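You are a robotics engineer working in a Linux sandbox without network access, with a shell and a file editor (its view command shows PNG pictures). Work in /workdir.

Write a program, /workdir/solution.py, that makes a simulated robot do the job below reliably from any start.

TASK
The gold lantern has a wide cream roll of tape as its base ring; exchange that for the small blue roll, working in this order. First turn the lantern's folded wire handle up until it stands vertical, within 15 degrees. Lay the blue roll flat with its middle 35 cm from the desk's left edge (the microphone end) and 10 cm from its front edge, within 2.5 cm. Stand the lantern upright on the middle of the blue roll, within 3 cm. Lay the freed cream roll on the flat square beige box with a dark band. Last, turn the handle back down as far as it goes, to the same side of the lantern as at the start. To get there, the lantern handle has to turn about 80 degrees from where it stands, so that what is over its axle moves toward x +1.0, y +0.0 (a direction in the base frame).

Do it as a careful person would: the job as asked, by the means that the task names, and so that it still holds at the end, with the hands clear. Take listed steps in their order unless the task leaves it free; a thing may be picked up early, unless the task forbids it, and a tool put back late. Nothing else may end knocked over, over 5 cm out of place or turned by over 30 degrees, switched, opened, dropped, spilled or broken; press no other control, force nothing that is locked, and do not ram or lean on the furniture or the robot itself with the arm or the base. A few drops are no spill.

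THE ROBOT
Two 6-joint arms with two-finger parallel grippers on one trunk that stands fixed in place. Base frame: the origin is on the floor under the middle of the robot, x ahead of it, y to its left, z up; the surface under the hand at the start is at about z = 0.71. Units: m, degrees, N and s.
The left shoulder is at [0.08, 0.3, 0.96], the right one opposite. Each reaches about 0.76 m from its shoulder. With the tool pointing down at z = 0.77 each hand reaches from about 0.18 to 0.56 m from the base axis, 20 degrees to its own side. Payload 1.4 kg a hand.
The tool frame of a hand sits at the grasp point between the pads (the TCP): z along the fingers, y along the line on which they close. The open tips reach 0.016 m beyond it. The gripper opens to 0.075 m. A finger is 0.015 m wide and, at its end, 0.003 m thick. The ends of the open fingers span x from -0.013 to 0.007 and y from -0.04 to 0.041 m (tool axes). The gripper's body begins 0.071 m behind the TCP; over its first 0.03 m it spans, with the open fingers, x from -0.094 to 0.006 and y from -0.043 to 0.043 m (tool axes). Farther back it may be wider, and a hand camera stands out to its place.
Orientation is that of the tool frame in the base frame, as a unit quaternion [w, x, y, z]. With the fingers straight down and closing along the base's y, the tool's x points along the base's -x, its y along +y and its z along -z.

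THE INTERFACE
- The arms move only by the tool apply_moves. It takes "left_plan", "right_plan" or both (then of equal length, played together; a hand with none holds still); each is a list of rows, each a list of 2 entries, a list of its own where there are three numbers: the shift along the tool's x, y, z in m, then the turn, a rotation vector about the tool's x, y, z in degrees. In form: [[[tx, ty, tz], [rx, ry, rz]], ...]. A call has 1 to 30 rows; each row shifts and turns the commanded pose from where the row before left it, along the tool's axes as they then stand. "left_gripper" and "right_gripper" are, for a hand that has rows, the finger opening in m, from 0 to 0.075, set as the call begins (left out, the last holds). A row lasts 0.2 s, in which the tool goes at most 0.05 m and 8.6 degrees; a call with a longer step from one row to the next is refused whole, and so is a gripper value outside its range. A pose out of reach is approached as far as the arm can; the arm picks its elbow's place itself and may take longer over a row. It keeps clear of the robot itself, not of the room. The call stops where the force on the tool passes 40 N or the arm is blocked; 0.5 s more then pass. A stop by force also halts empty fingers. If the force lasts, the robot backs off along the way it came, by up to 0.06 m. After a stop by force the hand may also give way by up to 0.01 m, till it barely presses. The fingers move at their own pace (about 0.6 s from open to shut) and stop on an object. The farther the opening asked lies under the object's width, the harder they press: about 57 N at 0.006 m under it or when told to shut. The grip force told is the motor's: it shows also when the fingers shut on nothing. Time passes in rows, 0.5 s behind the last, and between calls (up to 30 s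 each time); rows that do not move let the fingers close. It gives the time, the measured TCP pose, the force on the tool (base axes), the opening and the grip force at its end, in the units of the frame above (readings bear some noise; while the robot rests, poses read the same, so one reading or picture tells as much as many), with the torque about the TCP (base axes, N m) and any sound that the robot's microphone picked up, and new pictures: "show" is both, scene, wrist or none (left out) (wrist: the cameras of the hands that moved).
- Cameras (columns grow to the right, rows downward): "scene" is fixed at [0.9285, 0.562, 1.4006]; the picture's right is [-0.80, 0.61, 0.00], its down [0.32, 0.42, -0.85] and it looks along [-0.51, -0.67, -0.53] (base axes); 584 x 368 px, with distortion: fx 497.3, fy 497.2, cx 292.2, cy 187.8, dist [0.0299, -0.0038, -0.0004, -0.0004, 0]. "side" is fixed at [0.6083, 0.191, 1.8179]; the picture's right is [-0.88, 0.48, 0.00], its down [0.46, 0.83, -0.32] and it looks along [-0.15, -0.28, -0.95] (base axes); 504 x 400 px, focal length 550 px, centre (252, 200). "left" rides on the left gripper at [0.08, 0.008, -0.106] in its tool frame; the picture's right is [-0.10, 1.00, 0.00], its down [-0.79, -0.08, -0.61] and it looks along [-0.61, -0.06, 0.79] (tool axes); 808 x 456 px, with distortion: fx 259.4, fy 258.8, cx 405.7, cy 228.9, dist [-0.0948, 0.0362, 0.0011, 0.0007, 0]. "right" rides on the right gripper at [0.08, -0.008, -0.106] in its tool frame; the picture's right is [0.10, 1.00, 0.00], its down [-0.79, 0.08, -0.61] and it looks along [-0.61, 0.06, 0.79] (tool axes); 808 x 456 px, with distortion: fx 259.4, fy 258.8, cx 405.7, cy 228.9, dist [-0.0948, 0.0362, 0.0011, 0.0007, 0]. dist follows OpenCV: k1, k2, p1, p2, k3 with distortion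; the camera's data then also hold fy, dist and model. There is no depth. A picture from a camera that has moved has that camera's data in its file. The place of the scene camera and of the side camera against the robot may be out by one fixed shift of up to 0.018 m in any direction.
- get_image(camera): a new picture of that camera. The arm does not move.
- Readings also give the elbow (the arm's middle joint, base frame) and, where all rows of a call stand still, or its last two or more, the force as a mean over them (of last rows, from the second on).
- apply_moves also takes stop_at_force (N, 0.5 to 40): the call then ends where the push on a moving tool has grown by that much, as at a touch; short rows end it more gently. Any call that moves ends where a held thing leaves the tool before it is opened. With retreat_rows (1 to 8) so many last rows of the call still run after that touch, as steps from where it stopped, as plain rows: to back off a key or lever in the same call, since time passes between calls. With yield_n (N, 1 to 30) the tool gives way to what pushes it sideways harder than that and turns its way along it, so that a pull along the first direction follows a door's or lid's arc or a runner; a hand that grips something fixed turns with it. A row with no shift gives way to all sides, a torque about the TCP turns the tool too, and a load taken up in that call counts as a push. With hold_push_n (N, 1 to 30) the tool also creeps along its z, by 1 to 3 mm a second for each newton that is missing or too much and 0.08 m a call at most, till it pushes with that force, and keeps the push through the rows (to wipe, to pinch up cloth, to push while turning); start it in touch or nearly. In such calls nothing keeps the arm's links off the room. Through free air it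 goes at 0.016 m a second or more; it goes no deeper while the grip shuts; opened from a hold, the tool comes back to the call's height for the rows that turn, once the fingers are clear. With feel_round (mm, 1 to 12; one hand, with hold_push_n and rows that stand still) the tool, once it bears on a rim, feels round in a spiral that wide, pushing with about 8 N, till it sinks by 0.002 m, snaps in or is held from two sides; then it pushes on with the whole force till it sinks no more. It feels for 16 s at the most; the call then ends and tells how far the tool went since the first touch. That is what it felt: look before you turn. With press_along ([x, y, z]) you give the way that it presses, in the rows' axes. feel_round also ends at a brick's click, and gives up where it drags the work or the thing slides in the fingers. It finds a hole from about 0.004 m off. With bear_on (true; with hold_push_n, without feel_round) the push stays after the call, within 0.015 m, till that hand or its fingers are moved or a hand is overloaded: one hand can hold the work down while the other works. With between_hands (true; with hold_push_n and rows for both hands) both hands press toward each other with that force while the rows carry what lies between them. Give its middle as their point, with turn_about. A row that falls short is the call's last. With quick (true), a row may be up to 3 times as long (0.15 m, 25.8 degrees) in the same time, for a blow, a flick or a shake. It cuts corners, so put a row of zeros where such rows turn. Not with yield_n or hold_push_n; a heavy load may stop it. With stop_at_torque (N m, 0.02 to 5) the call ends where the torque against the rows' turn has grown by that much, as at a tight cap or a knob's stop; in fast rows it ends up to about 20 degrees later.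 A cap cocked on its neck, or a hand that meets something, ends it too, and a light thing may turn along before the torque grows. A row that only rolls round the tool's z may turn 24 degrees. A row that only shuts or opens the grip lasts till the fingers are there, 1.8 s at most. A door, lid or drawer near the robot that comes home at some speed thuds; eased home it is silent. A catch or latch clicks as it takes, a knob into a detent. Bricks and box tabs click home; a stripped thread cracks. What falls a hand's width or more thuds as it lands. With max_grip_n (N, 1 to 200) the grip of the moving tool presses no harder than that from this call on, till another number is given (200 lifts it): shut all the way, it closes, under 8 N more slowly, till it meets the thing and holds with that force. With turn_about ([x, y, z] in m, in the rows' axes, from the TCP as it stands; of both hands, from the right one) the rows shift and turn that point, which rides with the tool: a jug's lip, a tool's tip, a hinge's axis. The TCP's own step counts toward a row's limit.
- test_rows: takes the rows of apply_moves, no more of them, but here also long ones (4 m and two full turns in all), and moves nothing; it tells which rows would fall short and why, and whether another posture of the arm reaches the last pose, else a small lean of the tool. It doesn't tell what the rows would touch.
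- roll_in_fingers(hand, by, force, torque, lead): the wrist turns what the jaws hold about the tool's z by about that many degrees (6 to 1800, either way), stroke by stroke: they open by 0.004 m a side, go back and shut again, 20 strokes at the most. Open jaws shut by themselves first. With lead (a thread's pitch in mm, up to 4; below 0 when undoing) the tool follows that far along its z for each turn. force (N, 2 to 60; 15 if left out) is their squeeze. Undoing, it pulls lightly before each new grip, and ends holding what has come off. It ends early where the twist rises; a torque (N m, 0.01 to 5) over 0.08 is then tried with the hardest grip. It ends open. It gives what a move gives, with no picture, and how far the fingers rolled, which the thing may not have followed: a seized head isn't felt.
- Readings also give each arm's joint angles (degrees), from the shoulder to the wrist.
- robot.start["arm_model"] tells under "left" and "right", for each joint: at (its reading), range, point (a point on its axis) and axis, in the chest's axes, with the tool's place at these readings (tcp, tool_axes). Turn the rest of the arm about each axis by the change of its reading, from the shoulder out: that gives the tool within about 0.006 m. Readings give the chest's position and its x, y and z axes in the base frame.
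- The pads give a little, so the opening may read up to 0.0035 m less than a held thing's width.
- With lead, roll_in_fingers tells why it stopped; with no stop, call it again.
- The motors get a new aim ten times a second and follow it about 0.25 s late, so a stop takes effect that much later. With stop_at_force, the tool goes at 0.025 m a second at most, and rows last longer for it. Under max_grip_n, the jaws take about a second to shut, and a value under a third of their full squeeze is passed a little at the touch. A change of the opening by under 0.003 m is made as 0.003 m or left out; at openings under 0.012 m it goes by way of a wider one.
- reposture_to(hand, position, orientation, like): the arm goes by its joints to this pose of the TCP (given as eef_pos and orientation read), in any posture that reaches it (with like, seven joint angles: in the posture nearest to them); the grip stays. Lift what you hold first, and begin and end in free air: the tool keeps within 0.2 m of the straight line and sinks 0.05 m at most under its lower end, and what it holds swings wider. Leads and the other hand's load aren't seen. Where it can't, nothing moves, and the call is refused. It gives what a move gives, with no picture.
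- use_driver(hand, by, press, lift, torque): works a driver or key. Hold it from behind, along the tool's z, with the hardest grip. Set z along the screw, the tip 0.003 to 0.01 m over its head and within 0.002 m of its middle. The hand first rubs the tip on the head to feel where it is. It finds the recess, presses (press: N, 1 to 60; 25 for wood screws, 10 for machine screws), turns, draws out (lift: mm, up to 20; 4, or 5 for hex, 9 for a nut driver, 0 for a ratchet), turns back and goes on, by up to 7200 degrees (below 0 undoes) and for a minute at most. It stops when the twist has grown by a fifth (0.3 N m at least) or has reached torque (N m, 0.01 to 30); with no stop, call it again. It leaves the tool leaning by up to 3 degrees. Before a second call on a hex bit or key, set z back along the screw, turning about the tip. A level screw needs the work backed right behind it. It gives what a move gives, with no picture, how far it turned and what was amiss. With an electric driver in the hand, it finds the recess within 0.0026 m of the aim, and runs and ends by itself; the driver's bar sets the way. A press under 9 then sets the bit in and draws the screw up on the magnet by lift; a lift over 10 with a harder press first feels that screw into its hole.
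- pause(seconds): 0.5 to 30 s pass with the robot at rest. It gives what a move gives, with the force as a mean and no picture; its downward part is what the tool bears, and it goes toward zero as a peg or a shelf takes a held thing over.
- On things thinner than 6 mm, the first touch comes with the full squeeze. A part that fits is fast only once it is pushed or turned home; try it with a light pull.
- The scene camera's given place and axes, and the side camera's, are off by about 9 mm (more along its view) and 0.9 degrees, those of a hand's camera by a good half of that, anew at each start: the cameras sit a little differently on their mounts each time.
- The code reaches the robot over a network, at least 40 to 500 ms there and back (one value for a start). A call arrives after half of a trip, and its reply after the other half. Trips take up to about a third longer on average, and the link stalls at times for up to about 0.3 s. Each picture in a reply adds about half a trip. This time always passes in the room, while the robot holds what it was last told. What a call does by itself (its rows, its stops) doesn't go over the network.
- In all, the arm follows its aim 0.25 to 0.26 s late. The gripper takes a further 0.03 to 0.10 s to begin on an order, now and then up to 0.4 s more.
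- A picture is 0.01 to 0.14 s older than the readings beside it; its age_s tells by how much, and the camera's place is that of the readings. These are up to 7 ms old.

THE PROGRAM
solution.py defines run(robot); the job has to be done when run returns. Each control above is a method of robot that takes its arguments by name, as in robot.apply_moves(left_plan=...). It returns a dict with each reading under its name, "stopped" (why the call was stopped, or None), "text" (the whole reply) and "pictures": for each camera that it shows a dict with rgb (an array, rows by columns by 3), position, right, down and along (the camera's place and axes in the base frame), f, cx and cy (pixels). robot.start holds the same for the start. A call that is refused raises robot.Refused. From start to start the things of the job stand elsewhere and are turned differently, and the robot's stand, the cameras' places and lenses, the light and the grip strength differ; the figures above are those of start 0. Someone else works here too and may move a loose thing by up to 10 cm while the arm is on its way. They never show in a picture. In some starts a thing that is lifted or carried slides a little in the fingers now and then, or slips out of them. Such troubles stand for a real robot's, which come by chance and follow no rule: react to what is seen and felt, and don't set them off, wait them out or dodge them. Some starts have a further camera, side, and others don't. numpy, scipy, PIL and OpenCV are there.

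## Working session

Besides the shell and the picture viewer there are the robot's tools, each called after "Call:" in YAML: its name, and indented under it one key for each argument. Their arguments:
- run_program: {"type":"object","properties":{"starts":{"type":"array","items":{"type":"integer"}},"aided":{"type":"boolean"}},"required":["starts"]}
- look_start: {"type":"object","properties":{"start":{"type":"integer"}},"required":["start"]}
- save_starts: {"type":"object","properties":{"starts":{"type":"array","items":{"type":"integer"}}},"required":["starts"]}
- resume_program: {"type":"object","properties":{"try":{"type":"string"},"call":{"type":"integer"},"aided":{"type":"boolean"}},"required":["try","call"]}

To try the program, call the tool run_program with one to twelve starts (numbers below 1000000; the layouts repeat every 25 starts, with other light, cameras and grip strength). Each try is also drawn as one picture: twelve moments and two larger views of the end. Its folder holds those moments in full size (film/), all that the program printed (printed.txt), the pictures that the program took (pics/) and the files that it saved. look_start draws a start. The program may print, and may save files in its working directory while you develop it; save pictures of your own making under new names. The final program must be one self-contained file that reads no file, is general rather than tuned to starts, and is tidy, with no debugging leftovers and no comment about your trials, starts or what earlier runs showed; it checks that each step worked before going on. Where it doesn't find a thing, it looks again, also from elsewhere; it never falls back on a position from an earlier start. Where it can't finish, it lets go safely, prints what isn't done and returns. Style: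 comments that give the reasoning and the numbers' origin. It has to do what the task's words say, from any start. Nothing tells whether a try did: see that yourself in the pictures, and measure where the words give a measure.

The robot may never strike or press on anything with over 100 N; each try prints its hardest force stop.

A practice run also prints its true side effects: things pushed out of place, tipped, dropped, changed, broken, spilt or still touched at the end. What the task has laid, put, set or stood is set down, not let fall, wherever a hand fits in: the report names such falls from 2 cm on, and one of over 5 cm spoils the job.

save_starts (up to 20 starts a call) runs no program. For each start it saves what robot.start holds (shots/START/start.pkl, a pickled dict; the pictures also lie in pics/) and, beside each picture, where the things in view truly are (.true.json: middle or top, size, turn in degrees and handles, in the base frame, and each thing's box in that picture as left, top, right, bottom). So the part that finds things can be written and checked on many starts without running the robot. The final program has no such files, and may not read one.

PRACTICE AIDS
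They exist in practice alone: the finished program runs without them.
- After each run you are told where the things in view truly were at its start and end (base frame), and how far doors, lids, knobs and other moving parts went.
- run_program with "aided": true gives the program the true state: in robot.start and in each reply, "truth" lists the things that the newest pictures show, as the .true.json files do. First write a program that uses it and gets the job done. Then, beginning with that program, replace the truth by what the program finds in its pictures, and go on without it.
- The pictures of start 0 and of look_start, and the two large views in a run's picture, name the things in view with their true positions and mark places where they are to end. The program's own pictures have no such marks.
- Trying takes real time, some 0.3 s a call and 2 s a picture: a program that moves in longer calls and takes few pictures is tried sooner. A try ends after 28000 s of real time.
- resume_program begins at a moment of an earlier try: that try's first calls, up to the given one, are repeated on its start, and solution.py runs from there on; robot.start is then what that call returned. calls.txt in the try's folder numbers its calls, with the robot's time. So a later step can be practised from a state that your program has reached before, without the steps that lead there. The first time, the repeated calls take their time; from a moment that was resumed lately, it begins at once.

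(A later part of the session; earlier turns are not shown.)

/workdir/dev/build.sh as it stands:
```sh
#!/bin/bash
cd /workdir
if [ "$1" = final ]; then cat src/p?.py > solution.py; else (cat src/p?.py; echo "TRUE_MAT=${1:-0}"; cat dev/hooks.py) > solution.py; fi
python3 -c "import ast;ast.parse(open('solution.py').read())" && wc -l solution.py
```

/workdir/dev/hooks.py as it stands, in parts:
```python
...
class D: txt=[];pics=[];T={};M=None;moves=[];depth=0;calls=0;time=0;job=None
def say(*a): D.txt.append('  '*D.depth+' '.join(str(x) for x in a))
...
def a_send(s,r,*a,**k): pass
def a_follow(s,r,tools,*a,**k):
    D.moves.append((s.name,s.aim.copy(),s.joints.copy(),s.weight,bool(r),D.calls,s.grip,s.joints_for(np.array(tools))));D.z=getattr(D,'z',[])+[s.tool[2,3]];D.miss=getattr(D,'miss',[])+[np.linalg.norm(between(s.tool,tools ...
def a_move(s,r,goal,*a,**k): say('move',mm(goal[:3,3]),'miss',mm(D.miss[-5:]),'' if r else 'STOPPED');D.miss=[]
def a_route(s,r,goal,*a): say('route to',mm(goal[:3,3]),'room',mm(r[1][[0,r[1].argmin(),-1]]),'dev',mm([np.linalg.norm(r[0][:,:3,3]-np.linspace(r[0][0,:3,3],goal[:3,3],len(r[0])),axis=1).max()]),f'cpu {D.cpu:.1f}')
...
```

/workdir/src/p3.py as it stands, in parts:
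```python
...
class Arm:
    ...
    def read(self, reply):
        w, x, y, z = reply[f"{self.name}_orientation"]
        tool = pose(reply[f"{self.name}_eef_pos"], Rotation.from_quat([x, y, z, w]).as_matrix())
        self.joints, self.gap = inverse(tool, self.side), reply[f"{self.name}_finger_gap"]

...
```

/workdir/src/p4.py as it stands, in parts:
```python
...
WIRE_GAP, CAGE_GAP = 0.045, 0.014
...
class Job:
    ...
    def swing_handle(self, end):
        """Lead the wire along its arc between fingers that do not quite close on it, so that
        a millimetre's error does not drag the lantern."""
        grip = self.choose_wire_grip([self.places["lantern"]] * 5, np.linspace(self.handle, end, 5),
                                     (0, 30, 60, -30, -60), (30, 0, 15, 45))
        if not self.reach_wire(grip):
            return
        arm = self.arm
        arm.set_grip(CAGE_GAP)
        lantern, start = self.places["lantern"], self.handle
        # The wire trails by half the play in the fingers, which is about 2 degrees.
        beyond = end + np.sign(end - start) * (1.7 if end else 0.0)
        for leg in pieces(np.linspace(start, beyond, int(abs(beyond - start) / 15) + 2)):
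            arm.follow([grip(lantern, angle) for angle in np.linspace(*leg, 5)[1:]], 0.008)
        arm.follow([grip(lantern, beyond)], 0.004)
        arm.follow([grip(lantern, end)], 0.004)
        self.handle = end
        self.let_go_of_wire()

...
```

```bash
cd /workdir; grep -vE "^\s*(move|pic|route)" runs/015_start14/log.txt | cut -c1-230 | sed -n 1,140p
```

```text
>survey #0 t0
  mat True [122, 124, 123, 72, 33, 26, 28, 50] [0.42 0.38 0.33 0.31 0.28 0.27 0.27 0.27] [0.329 0.007 0.    1.329] [0.342 0.008 0.   ]
  lantern [109 -125 27] err[0 2 -1] tilt 0.6 yaw 0.0 h 79.2 sup [0.4  0.59 0.38] 0.81/0.63 true t0 y0 h80.0
  spot blue True 0.82 sup 0.44 [56 -343 3] err[1 2 0]
  spot box True 0.80 sup 0.64 [211 -378 3] err[-1 1 0]
= None bl[55 -345 3] cr[108 -128 3] bo[212 -379 3] la[108 -128 28] yaw0 h80.0
>find lantern #8 t23.3
  lantern [109 -124 24] err[1 4 -4] tilt 0.1 yaw 0.3 h 79.2 sup [0.48 0.83 0.41] 0.73/0.64 true t0 y0 h80.0
>swing_handle 0 #10 t26.4
  fingers 2 0.56 [5 -4 -5] [0.1 0.1 0.2]
  lantern [111 -124 26] err[3 4 -2] tilt 0.0 yaw -0.2 h 81.2 sup [0.22 0.18 0.39] 0.73/0.64 true t0 y0 h80.0
  lantern [112 -124 26] err[4 4 -2] tilt 0.1 yaw -0.6 h 81.4 sup [0.23 0.53 0.38] 0.73/0.64 true t0 y0 h80.0
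  grip 0.014 gap 0.0141 bl[55 -345 3] cr[108 -128 3] bo[212 -379 3] la[108 -128 28] yaw0 h80.0
  grip 0.045 gap 0.0451 bl[55 -345 3] cr[108 -128 3] bo[212 -379 3] la[109 -128 28] yaw0 h0.2
= [  0.023   0.    -55.     15.      0.     90.   ] bl[55 -345 3] cr[108 -128 3] bo[212 -379 3] la[109 -128 28] yaw0 h0.2
>find lantern #29 t53.6
  lantern [110 -124 23] err[1 5 -5] tilt 0.7 yaw -1.3 h -0.5 sup [0.3  0.78 0.25] 0.80/0.68 true t0 y0 h0.2
>find blue #31 t56.7
  spot blue True 0.71 sup 0.40 [56 -340 3] err[1 5 0]
>move_roll blue #33 t59.8
  fingers 4 0.66 [6 -4 -5] [0.1 0.1 0.1]
  spot blue True 0.53 sup 0.37 [55 -338 3] err[0 7 0]
  spot blue True 0.60 sup 0.41 [55 -341 3] err[0 4 0]
  grip 0 gap 0.0592 bl[65 -348 5]t2 cr[108 -128 3] bo[212 -379 3] la[109 -128 28] yaw0 h0.2
  down [57 61 39 37 34 29 24 18 17 18] goal [16] bl[103 79 1]t1 cr[108 -128 3] bo[212 -379 3] la[109 -128 28] yaw0 h0.2
  grip 0.075 gap 0.0751 bl[103 79 0] cr[108 -128 3] bo[212 -379 3] la[109 -128 28] yaw0 h0.2
= [ 0.023 40.     0.     0.    50.     0.   ] bl[103 79 0] cr[108 -128 3] bo[212 -379 3] la[109 -128 28] yaw0 h0.2
>find blue #59 t103.0
  spot blue True 0.84 sup 0.25 [108 82 0] err[5 3 0]
>move_roll blue #61 t107.2
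  fingers 7 0.76 [6 -4 -4] [0.1 0.1 0.2]
  spot blue True 0.63 sup 0.38 [108 81 0] err[5 2 0]
  spot blue True 0.71 sup 0.41 [107 81 0] err[4 2 0]
  grip 0 gap 0.0603 bl[103 79 1] cr[108 -128 3] bo[212 -379 3] la[109 -128 28] yaw0 h0.2
  down [37 38 39 35 28 27 23 17 17 17] goal [16] bl[96 75 1]t1 cr[108 -128 3] bo[212 -379 3] la[109 -128 28] yaw0 h0.2
  grip 0.075 gap 0.0747 bl[96 75 0] cr[108 -128 3] bo[212 -379 3] la[109 -128 28] yaw0 h0.2
= [ 0.02 40.    0.   60.   50.    0.  ] bl[96 75 0] cr[108 -128 3] bo[212 -379 3] la[109 -128 28] yaw0 h0.2
>find blue #88 t142.0
  spot blue True 0.86 sup 0.23 [102 78 0] err[6 3 0]
>find lantern #90 t144.8
  lantern [107 -129 32] err[-1 -1 4] tilt 0.8 yaw -3.6 h 1.1 sup [0.44 0.45 0.22] 0.75/0.76 true t0 y0 h0.2
>move_lantern #92 t147.8
  fingers 11 0.73 [6 -4 -4] [0.1 0.  0.2]
  lantern [109 -128 31] err[1 0 3] tilt 0.7 yaw -4.2 h 0.5 sup [0.4  0.26 0.29] 0.75/0.76 true t0 y0 h0.2
  lantern [111 -129 31] err[2 -2 3] tilt 0.7 yaw -3.3 h 0.1 sup [0.42 0.22 0.31] 0.75/0.76 true t0 y0 h0.2
  grip 0 gap 0.007 bl[96 75 0] cr[108 -128 3] bo[212 -379 3] la[109 -127 28]t1 yaw-2 h-1.5
  lantern [106 86 46] err[6 1 7] tilt 1.5 yaw 21.4 h -2.9 sup [0.63 0.45 0.29] 0.75/0.76 true t1 y21 h-1.5
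  lantern [101 75 35] err[5 1 7] tilt 0.2 yaw 20.1 h -3.0 sup [0.67 0.46 0.28] 0.75/0.76 true t1 y19 h-1.5
  down [236 235 240 230 229 226 221 220 220 220] goal [213] bl[96 75 1] cr[108 -128 3] bo[212 -379 3] la[98 75 19] yaw19 h-0.6
  grip 0.045 gap 0.0451 bl[96 75 0] cr[108 -128 3] bo[212 -379 3] la[98 75 19] yaw18 h-0.6
= [  0.015   0.    -35.     72.      0.     90.   ] bl[96 75 0] cr[108 -128 3] bo[212 -379 3] la[98 75 19] yaw18 h-0.6
>find lantern #115 t182.1
  lantern [101 76 20] err[4 0 1] tilt 0.8 yaw 17.2 h -1.6 sup [0.54 0.57 0.24] 0.56/0.75 true t0 y18 h-0.6
>find cream #117 t186.2
  spot cream True 0.92 sup 0.32 [108 -128 3] err[0 0 0]
>find box #119 t188.9
  spot box True 0.72 sup 0.72 [211 -378 3] err[-1 1 0]
>move_roll cream 0.02 #121 t192.2
  fingers 14 0.73 [6 -4 -4] [0.1 0.1 0.2]
  spot cream True 0.83 sup 0.51 [108 -127 3] err[0 1 0]
  spot cream True 0.75 sup 0.53 [108 -127 3] err[0 1 0]
  grip 0 gap 0.0189 bl[96 75 0] cr[106 -126 4] bo[212 -379 3] la[98 75 19] yaw18 h-0.6
  down [54 61 56 59 55 52 46 39 36 36] goal [35] bl[96 75 0] cr[215 -376 19]t1 bo[212 -379 3] la[98 75 19] yaw18 h-0.6
  grip 0.048 gap 0.0477 bl[96 75 0] cr[215 -377 17] bo[212 -379 3] la[98 75 19] yaw18 h-0.6
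= [ 0.03 35.    0.    0.    0.    0.  ] bl[96 75 0] cr[215 -377 17] bo[212 -379 3] la[98 75 19] yaw18 h-0.6
>find cream #145 t227.8
  spot cream True 0.59 sup 0.44 [215 -379 17] err[0 -2 0]
spot box False 0.16 sup 0.44 
>find lantern #147 t229.4
  lantern [101 76 19] err[4 1 0] tilt 0.5 yaw 16.7 h -2.6 sup [0.46 0.65 0.18] 0.55/0.67 true t0 y18 h-0.6
>swing_handle 80.0 #149 t234.4
  fingers 16 0.74 [6 -4 -4] [0.1 0.1 0.2]
  lantern [101 77 19] err[3 2 0] tilt 0.4 yaw 16.2 h -0.6 sup [0.79 0.35 0.26] 0.55/0.67 true t0 y18 h-0.6
  lantern [101 77 20] err[3 2 1] tilt 0.4 yaw 15.5 h -1.0 sup [0.86 0.23 0.1 ] 0.55/0.67 true t0 y18 h-0.6
  grip 0.014 gap 0.0137 bl[96 75 0] cr[215 -377 17] bo[212 -379 3] la[98 75 19] yaw18 h-0.6
  !! moved table lantern [3 3 -1] call 163
  grip 0.045 gap 0.0448 bl[96 75 0] cr[215 -377 17] bo[212 -379 3] la[97 75 19] yaw19 h80.0
= [  0.028  30.    -35.      0.    -30.    -90.   ] bl[96 75 0] cr[215 -377 17] bo[212 -379 3] la[97 75 19] yaw19 h80.0
>find lantern #166 t265.7
  lantern [100 76 17] err[4 1 -2] tilt 0.4 yaw 18.5 h 80.5 sup [0.55 0.89 0.32] 0.76/0.63 true t0 y19 h80.0
>get_clear #168 t270.4
  >go_home #168 t270.4
  = [  0.028  30.    -35.      0.    -30.    -90.   ] bl[96 75 0] cr[215 -377 17] bo[212 -379 3] la[97 75 19] yaw19 h80.0
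= [  0.028  30.    -35.      0.    -30.    -90.   ] bl[96 75 0] cr[215 -377 17] bo[212 -379 3] la[97 75 19] yaw19 h80.0
END bl[96 75 0] cr[215 -377 17] bo[212 -379 3] la[97 75 19] yaw19 h80.0 left_edge [0.423 0.822 2.   ] calls 169 pics 32 cpu 29
```

```bash
cd /workdir; python3 - <<'E'
import re
s=open('src/p4.py').read()
s=s.replace("(1.7 if end else 0.0)","(1.0 if end else 0.0)")
s=s.replace("""        # The wire trails by half the play in the fingers, which is about 2 degrees.
""","""        # The wire trails by the play in the fingers; a degree more brings it against its stop.
""")
open('src/p4.py','w').write(s)
h=open('dev/hooks.py').read()
h=h.replace("def a_follow(s,r,tools,*a,**k):\n","def a_follow(s,r,tools,*a,**k):\n    if s.grip==CAGE_GAP and len(tools)==1 and D.T and D.T['lantern handle']['now']>60: say('fold t',D.T['table lantern']['tilt'],'h',D.T['lantern handle']['now'])\n")
open('dev/hooks.py','w').write(h)
E
dev/build.sh 0
```

```text
1370 solution.py
```

Call:
run_program:
  starts: [33,28,30,32,36,38,40,42]
  aided: true

```text
start 33: the program ran to its end; ended at 224 s after 151 calls; force stops 0; side effects: none; picture: runs/016_start33/film.png
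truly, at the start (base frame, m): lantern handle middle [0.55, 0.027, 0.787], turned to 80.0 degrees (shut -80.0, open 80.0); insulating tape middle [0.728, -0.105, 0.722], turned 6.0 degrees; desk left side top [0.46, 0.276, 0.71], turned -45.0 degrees; table lantern middle [0.615, 0.092, 0.805], turned -45.0 degrees; masking tape middle [0.615, 0.092, 0.725], turned -45.0 degrees; sealed box of bass strings middle [0.761, 0.148, 0.72], turned -126.0 degrees; microphone middle [0.382, 0.345, 0.86], turned to -0.0 degrees (shut -10.0, open 45.0); microphone arm middle [0.311, 0.446, 0.813], turned to 0.0 degrees (shut -50.0, open 15.0); microphone forearm middle [0.365, 0.492, 0.884], turned to -0.0 degrees (shut -40.0, open 60.0); headset middle [0.258, 0.59, 0.801], turned -45.0 degrees; steel tumbler middle [0.605, 0.401, 0.796], turned -45.0 degrees; lantern dial middle [0.615, 0.092, 0.876], turned to 120.0 degrees (shut 0.0, open 180.0); desk drawer middle [0.539, 0.285, 0.588], slid to 0.0 (shut 0.0, open 0.21)
truly, at the end (base frame, m): lantern handle middle [0.616, 0.092, 0.864], turned to -0.3 degrees (shut -80.0, open 80.0); insulating tape middle [0.728, -0.105, 0.722], turned 6.0 degrees; desk left side top [0.46, 0.276, 0.71], turned -45.0 degrees; table lantern middle [0.615, 0.092, 0.805], turned -45.0 degrees; masking tape middle [0.615, 0.092, 0.725], turned -45.0 degrees; sealed box of bass strings middle [0.761, 0.149, 0.72], turned -126.0 degrees; microphone mute button middle [0.375, 0.362, 0.893], slid to -0.0 (shut 0.0, open 0.002); microphone forearm middle [0.365, 0.492, 0.884], turned to -0.0 degrees (shut -40.0, open 60.0); microphone middle [0.382, 0.345, 0.86], turned to -0.0 degrees (shut -10.0, open 45.0); microphone arm middle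 [0.311, 0.446, 0.813], turned to 0.0 degrees (shut -50.0, open 15.0); headset middle [0.258, 0.59, 0.801], turned -45.0 degrees; steel tumbler middle [0.605, 0.401, 0.796], turned -45.0 degrees; lantern dial middle [0.615, 0.092, 0.876], turned to 120.0 degrees (shut 0.0, open 180.0)
truly, parts that move: lantern handle turns from -80 (shut) to 80 (open) degrees: 80 at the start, -0.3 to 80 on the way, -0.3 at the end; microphone turns from -10 (shut) to 45 (open) degrees: -0 at the start, -0 to -0 on the way, -0 at the end; microphone arm turns from -50 (shut) to 15 (open) degrees: 0 at the start, 0 to 0 on the way, 0 at the end; microphone forearm turns from -40 (shut) to 60 (open) degrees: -0 at the start, -0 to -0 on the way, -0 at the end; lantern dial turns from 0 (shut) to 180 (open) degrees: 120 at the start, 120 to 120 on the way, 120 at the end; desk drawer slides from 0 (shut) to 210 (open) mm: 0 at the start, 0 to 0 on the way, 0 at the end; microphone mute button slides from 0 (shut) to 2 (open) mm: -0 at the start, -0 to -0 on the way, -0 at the end; small monitor turns from 0 (shut) to 20 (open) degrees: -0 at the start, -0 to -0 on the way, -0 at the end
Trouble: the blue roll does not get to its place.
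Trouble: the blue roll does not get to its place.
Trouble: the blue roll does not get to its place.
Not done: lay the blue roll in its place; stand the lantern on the blue roll; lay the cream roll on the box; turn the handle back down.

start 28: the program ran to its end; ended at 278 s after 136 calls; force stops 0; side effects: none; picture: runs/016_start28/film.png
truly, at the start (base frame, m): lantern handle middle [0.308, -0.12, 0.787], turned to 80.0 degrees (shut -80.0, open 80.0); insulating tape middle [0.351, -0.288, 0.722], turned -93.0 degrees; desk left side top [0.42, 0.12, 0.71], turned -90.0 degrees; table lantern middle [0.4, -0.12, 0.805], turned -90.0 degrees; masking tape middle [0.4, -0.12, 0.725], turned -90.0 degrees; sealed box of bass strings middle [0.458, -0.278, 0.72], turned -93.0 degrees; microphone mute button middle [0.421, 0.241, 0.893], slid to -0.0 (shut 0.0, open 0.002); microphone middle [0.414, 0.224, 0.86], turned to -0.0 degrees (shut -10.0, open 45.0); microphone arm middle [0.435, 0.346, 0.813], turned to 0.0 degrees (shut -50.0, open 15.0); lantern dial middle [0.4, -0.12, 0.876], turned to 120.0 degrees (shut 0.0, open 180.0); felt desk mat middle [0.463, -0.342, 0.711], turned -90.0 degrees; microphone forearm middle [0.506, 0.34, 0.884], turned to -0.0 degrees (shut -40.0, open 60.0); small monitor middle [0.678, -0.318, 0.846], turned to -0.0 degrees (shut 0.0, open 20.0); headset middle [0.5, 0.485, 0.801], turned -90.0 degrees; thumb ball middle [0.497, -0.569, 0.74], turned to -0.0 degrees (shut 0.0, open 360.0); small monitor stand middle [0.7, -0.318, 0.756], turned -90.0 degrees
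truly, at the end (base frame, m): lantern handle middle [0.308, 0.05, 0.78], turned to 78.7 degrees (shut -80.0, open 80.0); insulating tape middle [0.394, 0.081, 0.719], turned -40.0 degrees; desk left side top [0.42, 0.12, 0.71], turned -90.0 degrees; table lantern middle [0.394, 0.08, 0.796], turned -71.0 degrees; masking tape middle [0.459, -0.275, 0.739], turned -93.0 degrees; sealed box of bass strings middle [0.458, -0.278, 0.72], turned -93.0 degrees; microphone mute button middle [0.421, 0.241, 0.893], slid to -0.0 (shut 0.0, open 0.002); microphone forearm middle [0.506, 0.34, 0.884], turned to -0.0 degrees (shut -40.0, open 60.0); microphone arm middle [0.435, 0.346, 0.813], turned to 0.0 degrees (shut -50.0, open 15.0); microphone middle [0.414, 0.224, 0.86], turned to -0.0 degrees (shut -10.0, open 45.0); lantern dial middle [0.394, 0.08, 0.867], turned to 120.0 degrees (shut 0.0, open 180.0); headset middle [0.5, 0.485, 0.801], turned -90.0 degrees; felt desk mat middle [0.463, -0.342, 0.711], turned -90.0 degrees; small monitor middle [0.678, -0.318, 0.846], turned to -0.0 degrees (shut 0.0, open 20.0); brown phone middle [0.657, -0.059, 0.828], turned 1.0 degrees
truly, parts that move: lantern handle turns from -80 (shut) to 80 (open) degrees: 80 at the start, -1.4 to 80 on the way, 78.7 at the end; microphone mute button slides from 0 (shut) to 2 (open) mm: -0 at the start, -0 to -0 on the way, -0 at the end; microphone turns from -10 (shut) to 45 (open) degrees: -0 at the start, -0 to -0 on the way, -0 at the end; microphone arm turns from -50 (shut) to 15 (open) degrees: 0 at the start, 0 to 0 on the way, 0 at the end; lantern dial turns from 0 (shut) to 180 (open) degrees: 120 at the start, 120 to 120 on the way, 120 at the end; microphone forearm turns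 from -40 (shut) to 60 (open) degrees: -0 at the start, -0 to -0 on the way, -0 at the end; small monitor turns from 0 (shut) to 20 (open) degrees: -0 at the start, -0 to -0 on the way, -0 at the end; thumb ball turns from 0 (shut) to 360 (open) degrees: -0 at the start, -0 to -0 on the way, -0 at the end

start 30: the program ran to its end; ended at 235 s after 142 calls; force stops 0; side effects: none; picture: runs/016_start30/film.png
truly, at the start (base frame, m): lantern handle middle [0.308, -0.17, 0.787], turned to 80.0 degrees (shut -80.0, open 80.0); insulating tape middle [0.338, -0.285, 0.722], turned 171.0 degrees; desk left side top [0.42, 0.07, 0.71], turned -90.0 degrees; table lantern middle [0.4, -0.17, 0.805], turned -90.0 degrees; masking tape middle [0.4, -0.17, 0.725], turned -90.0 degrees; sealed box of bass strings middle [0.496, -0.374, 0.72], turned -136.0 degrees; microphone arm middle [0.435, 0.296, 0.813], turned to 0.0 degrees (shut -50.0, open 15.0); microphone forearm middle [0.506, 0.29, 0.884], turned to -0.0 degrees (shut -40.0, open 60.0); microphone mute button middle [0.421, 0.191, 0.893], slid to -0.0 (shut 0.0, open 0.002); microphone middle [0.414, 0.174, 0.86], turned to -0.0 degrees (shut -10.0, open 45.0); lantern dial middle [0.4, -0.17, 0.876], turned to 120.0 degrees (shut 0.0, open 180.0); headset middle [0.5, 0.435, 0.801], turned -90.0 degrees; felt desk mat middle [0.463, -0.392, 0.711], turned -90.0 degrees; small monitor middle [0.678, -0.368, 0.846], turned to -0.0 degrees (shut 0.0, open 20.0); brown phone middle [0.657, -0.109, 0.828], turned 1.0 degrees; steel tumbler middle [0.611, 0.056, 0.796], turned -90.0 degrees
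truly, at the end (base frame, m): lantern handle middle [0.311, 0.005, 0.778], turned to 80.0 degrees (shut -80.0, open 80.0); insulating tape middle [0.395, 0.035, 0.719], turned -161.0 degrees; desk left side top [0.42, 0.07, 0.71], turned -90.0 degrees; table lantern middle [0.397, 0.037, 0.796], turned -70.0 degrees; masking tape middle [0.498, -0.371, 0.739], turned -92.0 degrees; sealed box of bass strings middle [0.497, -0.374, 0.72], turned -136.0 degrees; microphone forearm middle [0.506, 0.29, 0.884], turned to -0.0 degrees (shut -40.0, open 60.0); microphone arm middle [0.435, 0.296, 0.813], turned to 0.0 degrees (shut -50.0, open 15.0); microphone mute button middle [0.421, 0.191, 0.893], slid to -0.0 (shut 0.0, open 0.002); lantern dial middle [0.397, 0.037, 0.867], turned to 120.0 degrees (shut 0.0, open 180.0); microphone middle [0.414, 0.174, 0.86], turned to -0.0 degrees (shut -10.0, open 45.0); headset middle [0.5, 0.435, 0.801], turned -90.0 degrees; felt desk mat middle [0.464, -0.392, 0.711], turned -90.0 degrees; brown phone middle [0.657, -0.109, 0.828], turned 1.0 degrees; small monitor middle [0.678, -0.368, 0.846], turned to -0.0 degrees (shut 0.0, open 20.0)
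truly, parts that move: lantern handle turns from -80 (shut) to 80 (open) degrees: 80 at the start, 2.9 to 80 on the way, 80 at the end; microphone arm turns from -50 (shut) to 15 (open) degrees: 0 at the start, 0 to 0 on the way, 0 at the end; microphone forearm turns from -40 (shut) to 60 (open) degrees: -0 at the start, -0 to -0 on the way, -0 at the end; microphone mute button slides from 0 (shut) to 2 (open) mm: -0 at the start, -0 to -0 on the way, -0 at the end; microphone turns from -10 (shut) to 45 (open) degrees: -0 at the start, -0 to -0 on the way, -0 at the end; lantern dial turns from 0 (shut) to 180 (open) degrees: 120 at the start, 120 to 120 on the way, 120 at the end; small monitor turns from 0 (shut) to 20 (open) degrees: -0 at the start, -0 to -0 on the way, -0 at the end; thumb ball turns from 0 (shut) to 360 (open) degrees: -0 at the start, -0 to -0 on the way, -0 at the end

start 32: the program ran to its end; ended at 258 s after 141 calls; force stops 0; side effects: none; picture: runs/016_start32/film.png
truly, at the start (base frame, m): lantern handle middle [0.308, -0.12, 0.787], turned to 80.0 degrees (shut -80.0, open 80.0); insulating tape middle [0.353, -0.251, 0.722], turned -34.0 degrees; desk left side top [0.42, 0.12, 0.71], turned -90.0 degrees; table lantern middle [0.4, -0.12, 0.805], turned -90.0 degrees; masking tape middle [0.4, -0.12, 0.725], turned -90.0 degrees; sealed box of bass strings middle [0.506, -0.249, 0.72], turned 0.0 degrees; microphone mute button middle [0.421, 0.241, 0.893], slid to -0.0 (shut 0.0, open 0.002); microphone middle [0.414, 0.224, 0.86], turned to -0.0 degrees (shut -10.0, open 45.0); microphone arm middle [0.435, 0.346, 0.813], turned to 0.0 degrees (shut -50.0, open 15.0); lantern dial middle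 [0.4, -0.12, 0.876], turned to 120.0 degrees (shut 0.0, open 180.0); felt desk mat middle [0.463, -0.342, 0.711], turned -90.0 degrees; microphone forearm middle [0.506, 0.34, 0.884], turned to -0.0 degrees (shut -40.0, open 60.0); small monitor middle [0.678, -0.318, 0.846], turned to -0.0 degrees (shut 0.0, open 20.0); headset middle [0.5, 0.485, 0.801], turned -90.0 degrees; thumb ball middle [0.497, -0.569, 0.74], turned to -0.0 degrees (shut 0.0, open 360.0); palm pad middle [0.379, -0.59, 0.72]
truly, at the end (base frame, m): lantern handle middle [0.31, 0.062, 0.779], turned to 79.2 degrees (shut -80.0, open 80.0); insulating tape middle [0.395, 0.081, 0.719], turned 19.0 degrees; desk left side top [0.42, 0.12, 0.71], turned -90.0 degrees; table lantern middle [0.4, 0.08, 0.796], turned -78.0 degrees; masking tape middle [0.507, -0.248, 0.739], turned -93.0 degrees; sealed box of bass strings middle [0.506, -0.249, 0.72], turned 0.0 degrees; microphone mute button middle [0.421, 0.241, 0.893], slid to -0.0 (shut 0.0, open 0.002); microphone forearm middle [0.506, 0.34, 0.884], turned to -0.0 degrees (shut -40.0, open 60.0); microphone arm middle [0.435, 0.346, 0.813], turned to 0.0 degrees (shut -50.0, open 15.0); microphone middle [0.414, 0.224, 0.86], turned to -0.0 degrees (shut -10.0, open 45.0); headset middle [0.5, 0.485, 0.801], turned -90.0 degrees; lantern dial middle [0.4, 0.08, 0.867], turned to 120.0 degrees (shut 0.0, open 180.0); felt desk mat middle [0.463, -0.342, 0.711], turned -90.0 degrees; small monitor middle [0.678, -0.318, 0.846], turned to -0.0 degrees (shut 0.0, open 20.0); brown phone middle [0.657, -0.059, 0.828], turned 1.0 degrees
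truly, parts that move: lantern handle turns from -80 (shut) to 80 (open) degrees: 80 at the start, -2.5 to 80 on the way, 79.2 at the end; microphone mute button slides from 0 (shut) to 2 (open) mm: -0 at the start, -0 to -0 on the way, -0 at the end; microphone turns from -10 (shut) to 45 (open) degrees: -0 at the start, -0 to -0 on the way, -0 at the end; microphone arm turns from -50 (shut) to 15 (open) degrees: 0 at the start, 0 to 0 on the way, 0 at the end; lantern dial turns from 0 (shut) to 180 (open) degrees: 120 at the start, 120 to 120 on the way, 120 at the end; microphone forearm turns from -40 (shut) to 60 (open) degrees: -0 at the start, -0 to -0 on the way, -0 at the end; small monitor turns from 0 (shut) to 20 (open) degrees: -0 at the start, -0 to -0 on the way, -0 at the end; thumb ball turns from 0 (shut) to 360 (open) degrees: -0 at the start, -0 to -0 on the way, -0 at the end

start 36: the program ran to its end; ended at 287 s after 142 calls; force stops 0; side effects: none; picture: runs/016_start36/film.png
truly, at the start (base frame, m): lantern handle middle [0.308, -0.12, 0.787], turned to 80.0 degrees (shut -80.0, open 80.0); insulating tape middle [0.37, -0.308, 0.722], turned 111.0 degrees; desk left side top [0.42, 0.12, 0.71], turned -90.0 degrees; table lantern middle [0.4, -0.12, 0.805], turned -90.0 degrees; masking tape middle [0.4, -0.12, 0.725], turned -90.0 degrees; sealed box of bass strings middle [0.488, -0.311, 0.72], turned -10.0 degrees; microphone mute button middle [0.421, 0.241, 0.893], slid to -0.0 (shut 0.0, open 0.002); microphone middle [0.414, 0.224, 0.86], turned to -0.0 degrees (shut -10.0, open 45.0); microphone arm middle [0.435, 0.346, 0.813], turned to 0.0 degrees (shut -50.0, open 15.0); lantern dial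 middle [0.4, -0.12, 0.876], turned to 120.0 degrees (shut 0.0, open 180.0); felt desk mat middle [0.463, -0.342, 0.711], turned -90.0 degrees; microphone forearm middle [0.506, 0.34, 0.884], turned to -0.0 degrees (shut -40.0, open 60.0); small monitor middle [0.678, -0.318, 0.846], turned to -0.0 degrees (shut 0.0, open 20.0); headset middle [0.5, 0.485, 0.801], turned -90.0 degrees; thumb ball middle [0.497, -0.569, 0.74], turned to -0.0 degrees (shut 0.0, open 360.0); small monitor stand middle [0.7, -0.318, 0.756], turned -90.0 degrees
truly, at the end (base frame, m): lantern handle middle [0.311, 0.049, 0.779], turned to 79.3 degrees (shut -80.0, open 80.0); insulating tape middle [0.394, 0.079, 0.719], turned 159.0 degrees; desk left side top [0.42, 0.12, 0.71], turned -90.0 degrees; table lantern middle [0.397, 0.081, 0.796], turned -69.0 degrees; masking tape middle [0.491, -0.309, 0.739], turned -92.0 degrees; sealed box of bass strings middle [0.489, -0.313, 0.72], turned -10.0 degrees; microphone mute button middle [0.421, 0.241, 0.893], slid to -0.0 (shut 0.0, open 0.002); microphone forearm middle [0.506, 0.34, 0.884], turned to -0.0 degrees (shut -40.0, open 60.0); microphone arm middle [0.435, 0.346, 0.813], turned to 0.0 degrees (shut -50.0, open 15.0); microphone middle [0.414, 0.224, 0.86], turned to -0.0 degrees (shut -10.0, open 45.0); headset middle [0.5, 0.485, 0.801], turned -90.0 degrees; lantern dial middle [0.397, 0.081, 0.867], turned to 120.0 degrees (shut 0.0, open 180.0); felt desk mat middle [0.463, -0.342, 0.711], turned -90.0 degrees; small monitor middle [0.678, -0.318, 0.846], turned to -0.0 degrees (shut 0.0, open 20.0); brown phone middle [0.657, -0.059, 0.828], turned 1.0 degrees
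truly, parts that move: lantern handle turns from -80 (shut) to 80 (open) degrees: 80 at the start, -1.4 to 80 on the way, 79.3 at the end; microphone mute button slides from 0 (shut) to 2 (open) mm: -0 at the start, -0 to -0 on the way, -0 at the end; microphone turns from -10 (shut) to 45 (open) degrees: -0 at the start, -0 to -0 on the way, -0 at the end; microphone arm turns from -50 (shut) to 15 (open) degrees: 0 at the start, 0 to 0 on the way, 0 at the end; lantern dial turns from 0 (shut) to 180 (open) degrees: 120 at the start, 120 to 120 on the way, 120 at the end; microphone forearm turns from -40 (shut) to 60 (open) degrees: -0 at the start, -0 to -0 on the way, -0 at the end; small monitor turns from 0 (shut) to 20 (open) degrees: -0 at the start, -0 to -0 on the way, -0 at the end; thumb ball turns from 0 (shut) to 360 (open) degrees: -0 at the start, -0 to -0 on the way, -0 at the end

start 38: the program ran to its end; ended at 266 s after 170 calls; force stops 0; side effects: none; picture: runs/016_start38/film.png
truly, at the start (base frame, m): lantern handle middle [0.358, -0.12, 0.787], turned to 80.0 degrees (shut -80.0, open 80.0); insulating tape middle [0.477, -0.272, 0.722], turned -167.0 degrees; desk left side top [0.47, 0.12, 0.71], turned -90.0 degrees; table lantern middle [0.45, -0.12, 0.805], turned -90.0 degrees; masking tape middle [0.45, -0.12, 0.725], turned -90.0 degrees; sealed box of bass strings middle [0.589, -0.221, 0.72], turned -174.0 degrees; microphone mute button middle [0.471, 0.241, 0.893], slid to -0.0 (shut 0.0, open 0.002); microphone middle [0.464, 0.224, 0.86], turned to -0.0 degrees (shut -10.0, open 45.0); microphone arm middle [0.485, 0.346, 0.813], turned to 0.0 degrees (shut -50.0, open 15.0); microphone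 forearm middle [0.556, 0.34, 0.884], turned to -0.0 degrees (shut -40.0, open 60.0); lantern dial middle [0.45, -0.12, 0.876], turned to 120.0 degrees (shut 0.0, open 180.0); felt desk mat middle [0.513, -0.342, 0.711], turned -90.0 degrees; headset middle [0.55, 0.485, 0.801], turned -90.0 degrees; small monitor middle [0.728, -0.318, 0.846], turned to -0.0 degrees (shut 0.0, open 20.0); palm pad middle [0.429, -0.59, 0.72]; steel tumbler middle [0.661, 0.106, 0.796], turned -90.0 degrees
truly, at the end (base frame, m): lantern handle middle [0.35, 0.047, 0.778], turned to 80.0 degrees (shut -80.0, open 80.0); insulating tape middle [0.436, 0.078, 0.719], turned -126.0 degrees; desk left side top [0.47, 0.12, 0.71], turned -90.0 degrees; table lantern middle [0.437, 0.077, 0.796], turned -71.0 degrees; masking tape middle [0.593, -0.218, 0.739], turned -91.0 degrees; sealed box of bass strings middle [0.589, -0.221, 0.72], turned -174.0 degrees; microphone mute button middle [0.471, 0.241, 0.893], slid to -0.0 (shut 0.0, open 0.002); microphone arm middle [0.485, 0.346, 0.813], turned to 0.0 degrees (shut -50.0, open 15.0); microphone forearm middle [0.556, 0.34, 0.884], turned to -0.0 degrees (shut -40.0, open 60.0); microphone middle [0.464, 0.224, 0.86], turned to -0.0 degrees (shut -10.0, open 45.0); lantern dial middle [0.437, 0.077, 0.867], turned to 120.0 degrees (shut 0.0, open 180.0); headset middle [0.55, 0.485, 0.801], turned -90.0 degrees; felt desk mat middle [0.513, -0.342, 0.711], turned -90.0 degrees; small monitor middle [0.728, -0.318, 0.846], turned to -0.0 degrees (shut 0.0, open 20.0)
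truly, parts that move: lantern handle turns from -80 (shut) to 80 (open) degrees: 80 at the start, 0 to 80 on the way, 80 at the end; microphone mute button slides from 0 (shut) to 2 (open) mm: -0 at the start, -0 to -0 on the way, -0 at the end; microphone turns from -10 (shut) to 45 (open) degrees: -0 at the start, -0 to -0 on the way, -0 at the end; microphone arm turns from -50 (shut) to 15 (open) degrees: 0 at the start, 0 to 0 on the way, 0 at the end; microphone forearm turns from -40 (shut) to 60 (open) degrees: -0 at the start, -0 to -0 on the way, -0 at the end; lantern dial turns from 0 (shut) to 180 (open) degrees: 120 at the start, 120 to 120 on the way, 120 at the end; small monitor turns from 0 (shut) to 20 (open) degrees: -0 at the start, -0 to -0 on the way, -0 at the end; thumb ball turns from 0 (shut) to 360 (open) degrees: -0 at the start, -0 to -0 on the way, -0 at the end

start 40: the program ran to its end; ended at 225 s after 139 calls; force stops 0; side effects: none; picture: runs/016_start40/film.png
truly, at the start (base frame, m): lantern handle middle [0.358, -0.12, 0.787], turned to 80.0 degrees (shut -80.0, open 80.0); insulating tape middle [0.412, -0.383, 0.722], turned 113.0 degrees; desk left side top [0.47, 0.12, 0.71], turned -90.0 degrees; table lantern middle [0.45, -0.12, 0.805], turned -90.0 degrees; masking tape middle [0.45, -0.12, 0.725], turned -90.0 degrees; sealed box of bass strings middle [0.597, -0.121, 0.72], turned -174.0 degrees; microphone mute button middle [0.471, 0.241, 0.893], slid to -0.0 (shut 0.0, open 0.002); microphone middle [0.464, 0.224, 0.86], turned to -0.0 degrees (shut -10.0, open 45.0); microphone arm middle [0.485, 0.346, 0.813], turned to 0.0 degrees (shut -50.0, open 15.0); microphone forearm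 middle [0.556, 0.34, 0.884], turned to -0.0 degrees (shut -40.0, open 60.0); lantern dial middle [0.45, -0.12, 0.876], turned to 120.0 degrees (shut 0.0, open 180.0); felt desk mat middle [0.513, -0.342, 0.711], turned -90.0 degrees; headset middle [0.55, 0.485, 0.801], turned -90.0 degrees; small monitor middle [0.728, -0.318, 0.846], turned to -0.0 degrees (shut 0.0, open 20.0); palm pad middle [0.429, -0.59, 0.72]; thumb ball middle [0.547, -0.569, 0.74], turned to -0.0 degrees (shut 0.0, open 360.0)
truly, at the end (base frame, m): lantern handle middle [0.362, 0.052, 0.778], turned to 80.0 degrees (shut -80.0, open 80.0); insulating tape middle [0.444, 0.085, 0.719], turned 160.0 degrees; desk left side top [0.47, 0.12, 0.71], turned -90.0 degrees; table lantern middle [0.447, 0.084, 0.796], turned -70.0 degrees; masking tape middle [0.599, -0.12, 0.739], turned -93.0 degrees; sealed box of bass strings middle [0.597, -0.121, 0.72], turned -174.0 degrees; microphone mute button middle [0.471, 0.241, 0.893], slid to -0.0 (shut 0.0, open 0.002); microphone arm middle [0.485, 0.346, 0.813], turned to 0.0 degrees (shut -50.0, open 15.0); microphone forearm middle [0.556, 0.34, 0.884], turned to -0.0 degrees (shut -40.0, open 60.0); microphone middle [0.464, 0.224, 0.86], turned to -0.0 degrees (shut -10.0, open 45.0); lantern dial middle [0.447, 0.084, 0.867], turned to 120.0 degrees (shut 0.0, open 180.0); felt desk mat middle [0.513, -0.342, 0.711], turned -90.0 degrees; headset middle [0.55, 0.485, 0.801], turned -90.0 degrees; small monitor middle [0.728, -0.318, 0.846], turned to -0.0 degrees (shut 0.0, open 20.0); brown phone middle [0.707, -0.059, 0.828], turned 1.0 degrees
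truly, parts that move: lantern handle turns from -80 (shut) to 80 (open) degrees: 80 at the start, 0.7 to 80 on the way, 80 at the end; microphone mute button slides from 0 (shut) to 2 (open) mm: -0 at the start, -0 to -0 on the way, -0 at the end; microphone turns from -10 (shut) to 45 (open) degrees: -0 at the start, -0 to -0 on the way, -0 at the end; microphone arm turns from -50 (shut) to 15 (open) degrees: 0 at the start, 0 to 0 on the way, 0 at the end; microphone forearm turns from -40 (shut) to 60 (open) degrees: -0 at the start, -0 to -0 on the way, -0 at the end; lantern dial turns from 0 (shut) to 180 (open) degrees: 120 at the start, 120 to 120 on the way, 120 at the end; small monitor turns from 0 (shut) to 20 (open) degrees: -0 at the start, -0 to -0 on the way, -0 at the end; thumb ball turns from 0 (shut) to 360 (open) degrees: -0 at the start, -0 to -0 on the way, -0 at the end

start 42: the program ran to its end; ended at 292 s after 138 calls; force stops 0; side effects: none; picture: runs/016_start42/film.png
truly, at the start (base frame, m): lantern handle middle [0.358, -0.12, 0.787], turned to 80.0 degrees (shut -80.0, open 80.0); insulating tape middle [0.505, -0.398, 0.722], turned 87.0 degrees; desk left side top [0.47, 0.12, 0.71], turned -90.0 degrees; table lantern middle [0.45, -0.12, 0.805], turned -90.0 degrees; masking tape middle [0.45, -0.12, 0.725], turned -90.0 degrees; sealed box of bass strings middle [0.484, -0.269, 0.72], turned 98.0 degrees; microphone mute button middle [0.471, 0.241, 0.893], slid to -0.0 (shut 0.0, open 0.002); microphone middle [0.464, 0.224, 0.86], turned to -0.0 degrees (shut -10.0, open 45.0); microphone arm middle [0.485, 0.346, 0.813], turned to 0.0 degrees (shut -50.0, open 15.0); microphone forearm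 middle [0.556, 0.34, 0.884], turned to -0.0 degrees (shut -40.0, open 60.0); lantern dial middle [0.45, -0.12, 0.876], turned to 120.0 degrees (shut 0.0, open 180.0); felt desk mat middle [0.513, -0.342, 0.711], turned -90.0 degrees; headset middle [0.55, 0.485, 0.801], turned -90.0 degrees; palm pad middle [0.429, -0.59, 0.72]; small monitor middle [0.728, -0.318, 0.846], turned to -0.0 degrees (shut 0.0, open 20.0); steel tumbler middle [0.661, 0.106, 0.796], turned -90.0 degrees
truly, at the end (base frame, m): lantern handle middle [0.359, 0.055, 0.778], turned to 80.0 degrees (shut -80.0, open 80.0); insulating tape middle [0.442, 0.086, 0.719], turned 98.0 degrees; desk left side top [0.47, 0.12, 0.71], turned -90.0 degrees; table lantern middle [0.445, 0.088, 0.796], turned -69.0 degrees; masking tape middle [0.487, -0.266, 0.739], turned -90.0 degrees; sealed box of bass strings middle [0.484, -0.269, 0.72], turned 98.0 degrees; microphone mute button middle [0.471, 0.241, 0.893], slid to -0.0 (shut 0.0, open 0.002); microphone arm middle [0.485, 0.346, 0.813], turned to 0.0 degrees (shut -50.0, open 15.0); microphone forearm middle [0.556, 0.34, 0.884], turned to -0.0 degrees (shut -40.0, open 60.0); microphone middle [0.464, 0.224, 0.86], turned to -0.0 degrees (shut -10.0, open 45.0); lantern dial middle [0.445, 0.088, 0.867], turned to 120.0 degrees (shut 0.0, open 180.0); headset middle [0.55, 0.485, 0.801], turned -90.0 degrees; felt desk mat middle [0.513, -0.342, 0.711], turned -90.0 degrees; small monitor middle [0.728, -0.318, 0.846], turned to -0.0 degrees (shut 0.0, open 20.0)
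truly, parts that move: lantern handle turns from -80 (shut) to 80 (open) degrees: 80 at the start, 1.1 to 80 on the way, 80 at the end; microphone mute button slides from 0 (shut) to 2 (open) mm: -0 at the start, -0 to -0 on the way, -0 at the end; microphone turns from -10 (shut) to 45 (open) degrees: -0 at the start, -0 to -0 on the way, -0 at the end; microphone arm turns from -50 (shut) to 15 (open) degrees: 0 at the start, 0 to 0 on the way, 0 at the end; microphone forearm turns from -40 (shut) to 60 (open) degrees: -0 at the start, -0 to -0 on the way, -0 at the end; lantern dial turns from 0 (shut) to 180 (open) degrees: 120 at the start, 120 to 120 on the way, 120 at the end; small monitor turns from 0 (shut) to 20 (open) degrees: -0 at the start, -0 to -0 on the way, -0 at the end; thumb ball turns from 0 (shut) to 360 (open) degrees: -0 at the start, -0 to -0 on the way, -0 at the end
```

```bash
cd /workdir; sed -n 1,75p runs/016_start33/log.txt | cut -c1-200; for s in 28 30 32 36 38 40 42; do echo $s $(grep -E "fold t|!!" runs/016_start$s/log.txt); done
```

```text
>survey #0 t0
  mat True [131, 132, 131, 52, 44, 48, 18, 42] [0.45 0.38 0.33 0.33 0.33 0.32 0.32 0.31] [ 0.468  0.108 -0.    43.506] [ 0.448  0.106 45.   ]
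  lantern [125 -129 17] err[16 -1 -11] tilt 0.5 yaw -2.7 h 81.4 sup [0.47 0.78 0.2 ] 0.51/0.43 true t0 y0 h80.0
  spot blue True 0.57 sup 0.41 [51 -351 3] err[2 -4 0]
  spot box False 0.42 sup 0.41 
  pic1 l mat 97 jump[-23 -4 10][ 2.4  1.5 -0.8] tcp[-7 248 313] q[ -5. -11. 102.  82.  -7. -48.]
  pic2 l mat 97 jump[-1 1 -1][ 0.1 -0.   0.2] tcp[-27 317 324] q[  2. -25. 109.  87.  -9. -40.]
= None bl[49 -347 3] cr[108 -128 3] bo[251 -192 3] la[108 -128 28] yaw0 h80.0
>find lantern #8 t23.5
  route to [-18 -192 218] room [58 45 45] dev [0] cpu 0.0
  pic3 r mat 61 jump[11 -10 4][0.3 0.9 0. ] tcp[-12 -204 214] q[ 23.  44.  64.  38. -26. -81.]
  lantern [110 -123 25] err[1 4 -3] tilt 1.0 yaw -2.8 h 81.9 sup [0.47 0.6  0.3 ] 0.60/0.33 true t0 y0 h80.0
>swing_handle 0 #10 t28.4
  fingers 2 0.63 [-4 1 1] [-0.  -0.1  0.1]
  route to [-71 -71 113] room [47 31 34] dev [8] cpu 1.0
  pic4 r mat 46 jump[0 -3 7][-0.6  0.4 -1. ] tcp[-65 -72 108] q[ 51.  41. 105.  -2.  28. -61.]
  lantern [111 -126 26] err[2 1 -2] tilt 0.8 yaw -0.9 h 79.5 sup [0.45 0.33 0.45] 0.60/0.33 true t0 y0 h80.0
  move [-53 -92 99] miss [1 2 4 3 2] 
  pic5 r mat 40 jump[-1 0 -2][-0.1 -0.2 -0.1] tcp[-52 -90 99] q[ 48.  43. 104.  -7.  26. -66.]
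  lantern [112 -127 26] err[3 1 -2] tilt 0.8 yaw -0.5 h 79.5 sup [0.57 0.41 0.35] 0.60/0.33 true t0 y0 h80.0
  move [-38 -104 82] miss [2 6 6] 
  grip 0.014 gap 0.0139 bl[49 -347 3] cr[108 -128 3] bo[251 -192 3] la[108 -128 28] yaw0 h80.0
  grip 0.045 gap 0.045 bl[49 -347 3] cr[108 -128 3] bo[252 -191 3] la[108 -128 28] yaw0 h-0.3
= [  0.013 -30.    -35.     45.      0.     90.   ] bl[49 -347 3] cr[108 -128 3] bo[252 -191 3] la[108 -128 28] yaw0 h-0.3
>find lantern #29 t57.6
  route to [-31 -154 240] room [29 29 30] dev [0] cpu 0.0
  pic6 r mat 78 jump[1 3 2][0.2 0.4 0.3] tcp[-32 -148 237] q[ 29.  43.  56.  50. -12. -44.]
  lantern [116 -122 18] err[8 7 -10] tilt 0.6 yaw 3.1 h -2.4 sup [0.29 0.6  0.24] 0.66/0.61 true t0 y0 h-0.3
>find blue #31 t61.3
  route to [-92 -354 107] room [32 32 52] dev [0] cpu 0.0
  pic7 r mat 113 jump[-4 -1 -3][-0.4  0.2  0.1] tcp[-92 -357 115] q[  2.  55.  67.  22. -29. -31.]
  spot blue True 0.62 sup 0.36 [49 -343 3] err[1 4 0]
>move_roll blue #33 t64.9
  fingers 4 0.65 [-4 1 0] [ 0.1 -0.1  0.1]
  route to [43 -342 91] room [52 32 32] dev [0] cpu 0.0
  pic8 r mat 44 jump[4 1 0][0.2 0.3 0.2] tcp[41 -339 86] q[ 12.  71.  57. -11. -21.  -9.]
  spot blue True 0.60 sup 0.39 [49 -342 3] err[0 5 0]
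  move [42 -341 56] miss [2 3 4 2 1] 
  pic9 r mat 33 jump[-1 0 0][-0.1  0.2  0.1] tcp[43 -341 58] q[ 12.  76.  55. -14. -22.  -8.]
  spot blue False 0.26 sup 0.28 
= [  0.019  65.      0.    -10.      0.      0.   ] bl[49 -347 3] cr[108 -128 3] bo[252 -191 3] la[108 -128 28] yaw0 h-0.3
>find blue #38 t70.8
  route to [-62 -309 137] room [34 34 38] dev [0] cpu 0.0
  pic10 r mat 108 jump[-1 0 -2][-0.1 -0.1 -0.1] tcp[-62 -308 138] q[ 15.  55.  59.  33.  -4. -31.]
  spot blue True 0.65 sup 0.39 [49 -345 3] err[0 2 0]
>move_roll blue #40 t73.0
  fingers 7 0.68 [-4 1 0] [ 0.1 -0.1  0.1]
  route to [43 -343 91] room [37 37 38] dev [0] cpu 0.0
  pic11 r mat 40 jump[0 0 1][-0.2 -0.1 -0.3] tcp[45 -342 92] q[ 14.  70.  60. -14. -11.  -3.]
  spot blue True 0.60 sup 0.39 [49 -344 3] err[0 3 0]
  move [43 -342 56] miss [5 1 2 5 2] 
  pic12 r mat 34 jump[0 0 0][0.  0.3 0.1] tcp[44 -342 58] q[ 14.  74.  60. -18. -11.  -3.]
  spot blue False 0.25 sup 0.30 
= [  0.019  65.      0.    -20.      0.      0.   ] bl[49 -347 3] cr[108 -128 3] bo[252 -191 3] la[108 -128 28] yaw0 h-0.3
>find blue #46 t80.5
  route to [-62 -311 137] room [41 37 37] dev [0] cpu 0.0
  pic13 r mat 108 jump[-1 -1 -3][ 0.2 -0.2  0.2] tcp[-65 -311 137] q[ 15.  55.  59.  33.  -4. -31.]
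  spot blue True 0.64 sup 0.40 [50 -345 3] err[1 2 0]
>move_roll blue #48 t83.1
  fingers 10 0.74 [-4 1 -1] [ 0.1 -0.1  0.1]
  route to [44 -343 91] room [38 38 38] dev [0] cpu 0.0
  pic14 r mat 33 jump[2 0 1][ 0.   0.1 -0.2] tcp[47 -341 93] q[ 14.  70.  59. -14. -11.  -3.]
  spot blue True 0.61 sup 0.39 [48 -344 3] err[-1 3 0]
  move [42 -342 56] miss [3 5 5 5 1] 
  pic15 r mat 41 jump[-1 1 2][-0.1  0.3  0.1] tcp[45 -342 55] q[ 14.  74.  59. -17. -11.  -3.]
  spot blue False 0.27 sup 0.36 
= [  0.019  65.      0.    -20.      0.      0.   ] bl[49 -347 3] cr[108 -128 3] bo[252 -191 3] la[108 -128 28] yaw0 h-0.3
>find blue #55 t91.6
  route to [-63 -311 137] room [40 37 37] dev [0] cpu 0.0
  pic16 r mat 109 jump[-1 0 -2][-0.1 -0.3  0.1] tcp[-65 -310 134] q[ 15.  54.  61.  32.  -4. -32.]
  spot blue True 0.65 sup 0.38 [50 -345 3] err[1 2 0]
>move_roll blue #57 t93.9
  fingers 13 0.74 [-4 1 0] [ 0.1 -0.1  0.2]
  route to [44 -343 91] room [40 39 39] dev [0] cpu 0.0
  pic17 r mat 35 jump[1 -1 0][ 0.1  0.1 -0.2] tcp[43 -344 95] q[ 14.  69.  60. -13. -11.  -3.]
28 fold t 0 h 78.4 fold t 0 h 78.6
30 fold t 1 h 80.0 fold t 1 h 80.0
32 fold t 0 h 78.7 fold t 0 h 79.2
36 fold t 0 h 78.8 fold t 0 h 79.3
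38 fold t 1 h 80.0 fold t 2 h 80.0
40 !! moved masking tape [0 -1 -4] call 111 fold t 0 h 80.0 fold t 0 h 80.0
42 fold t 1 h 80.0 fold t 0 h 80.0
```

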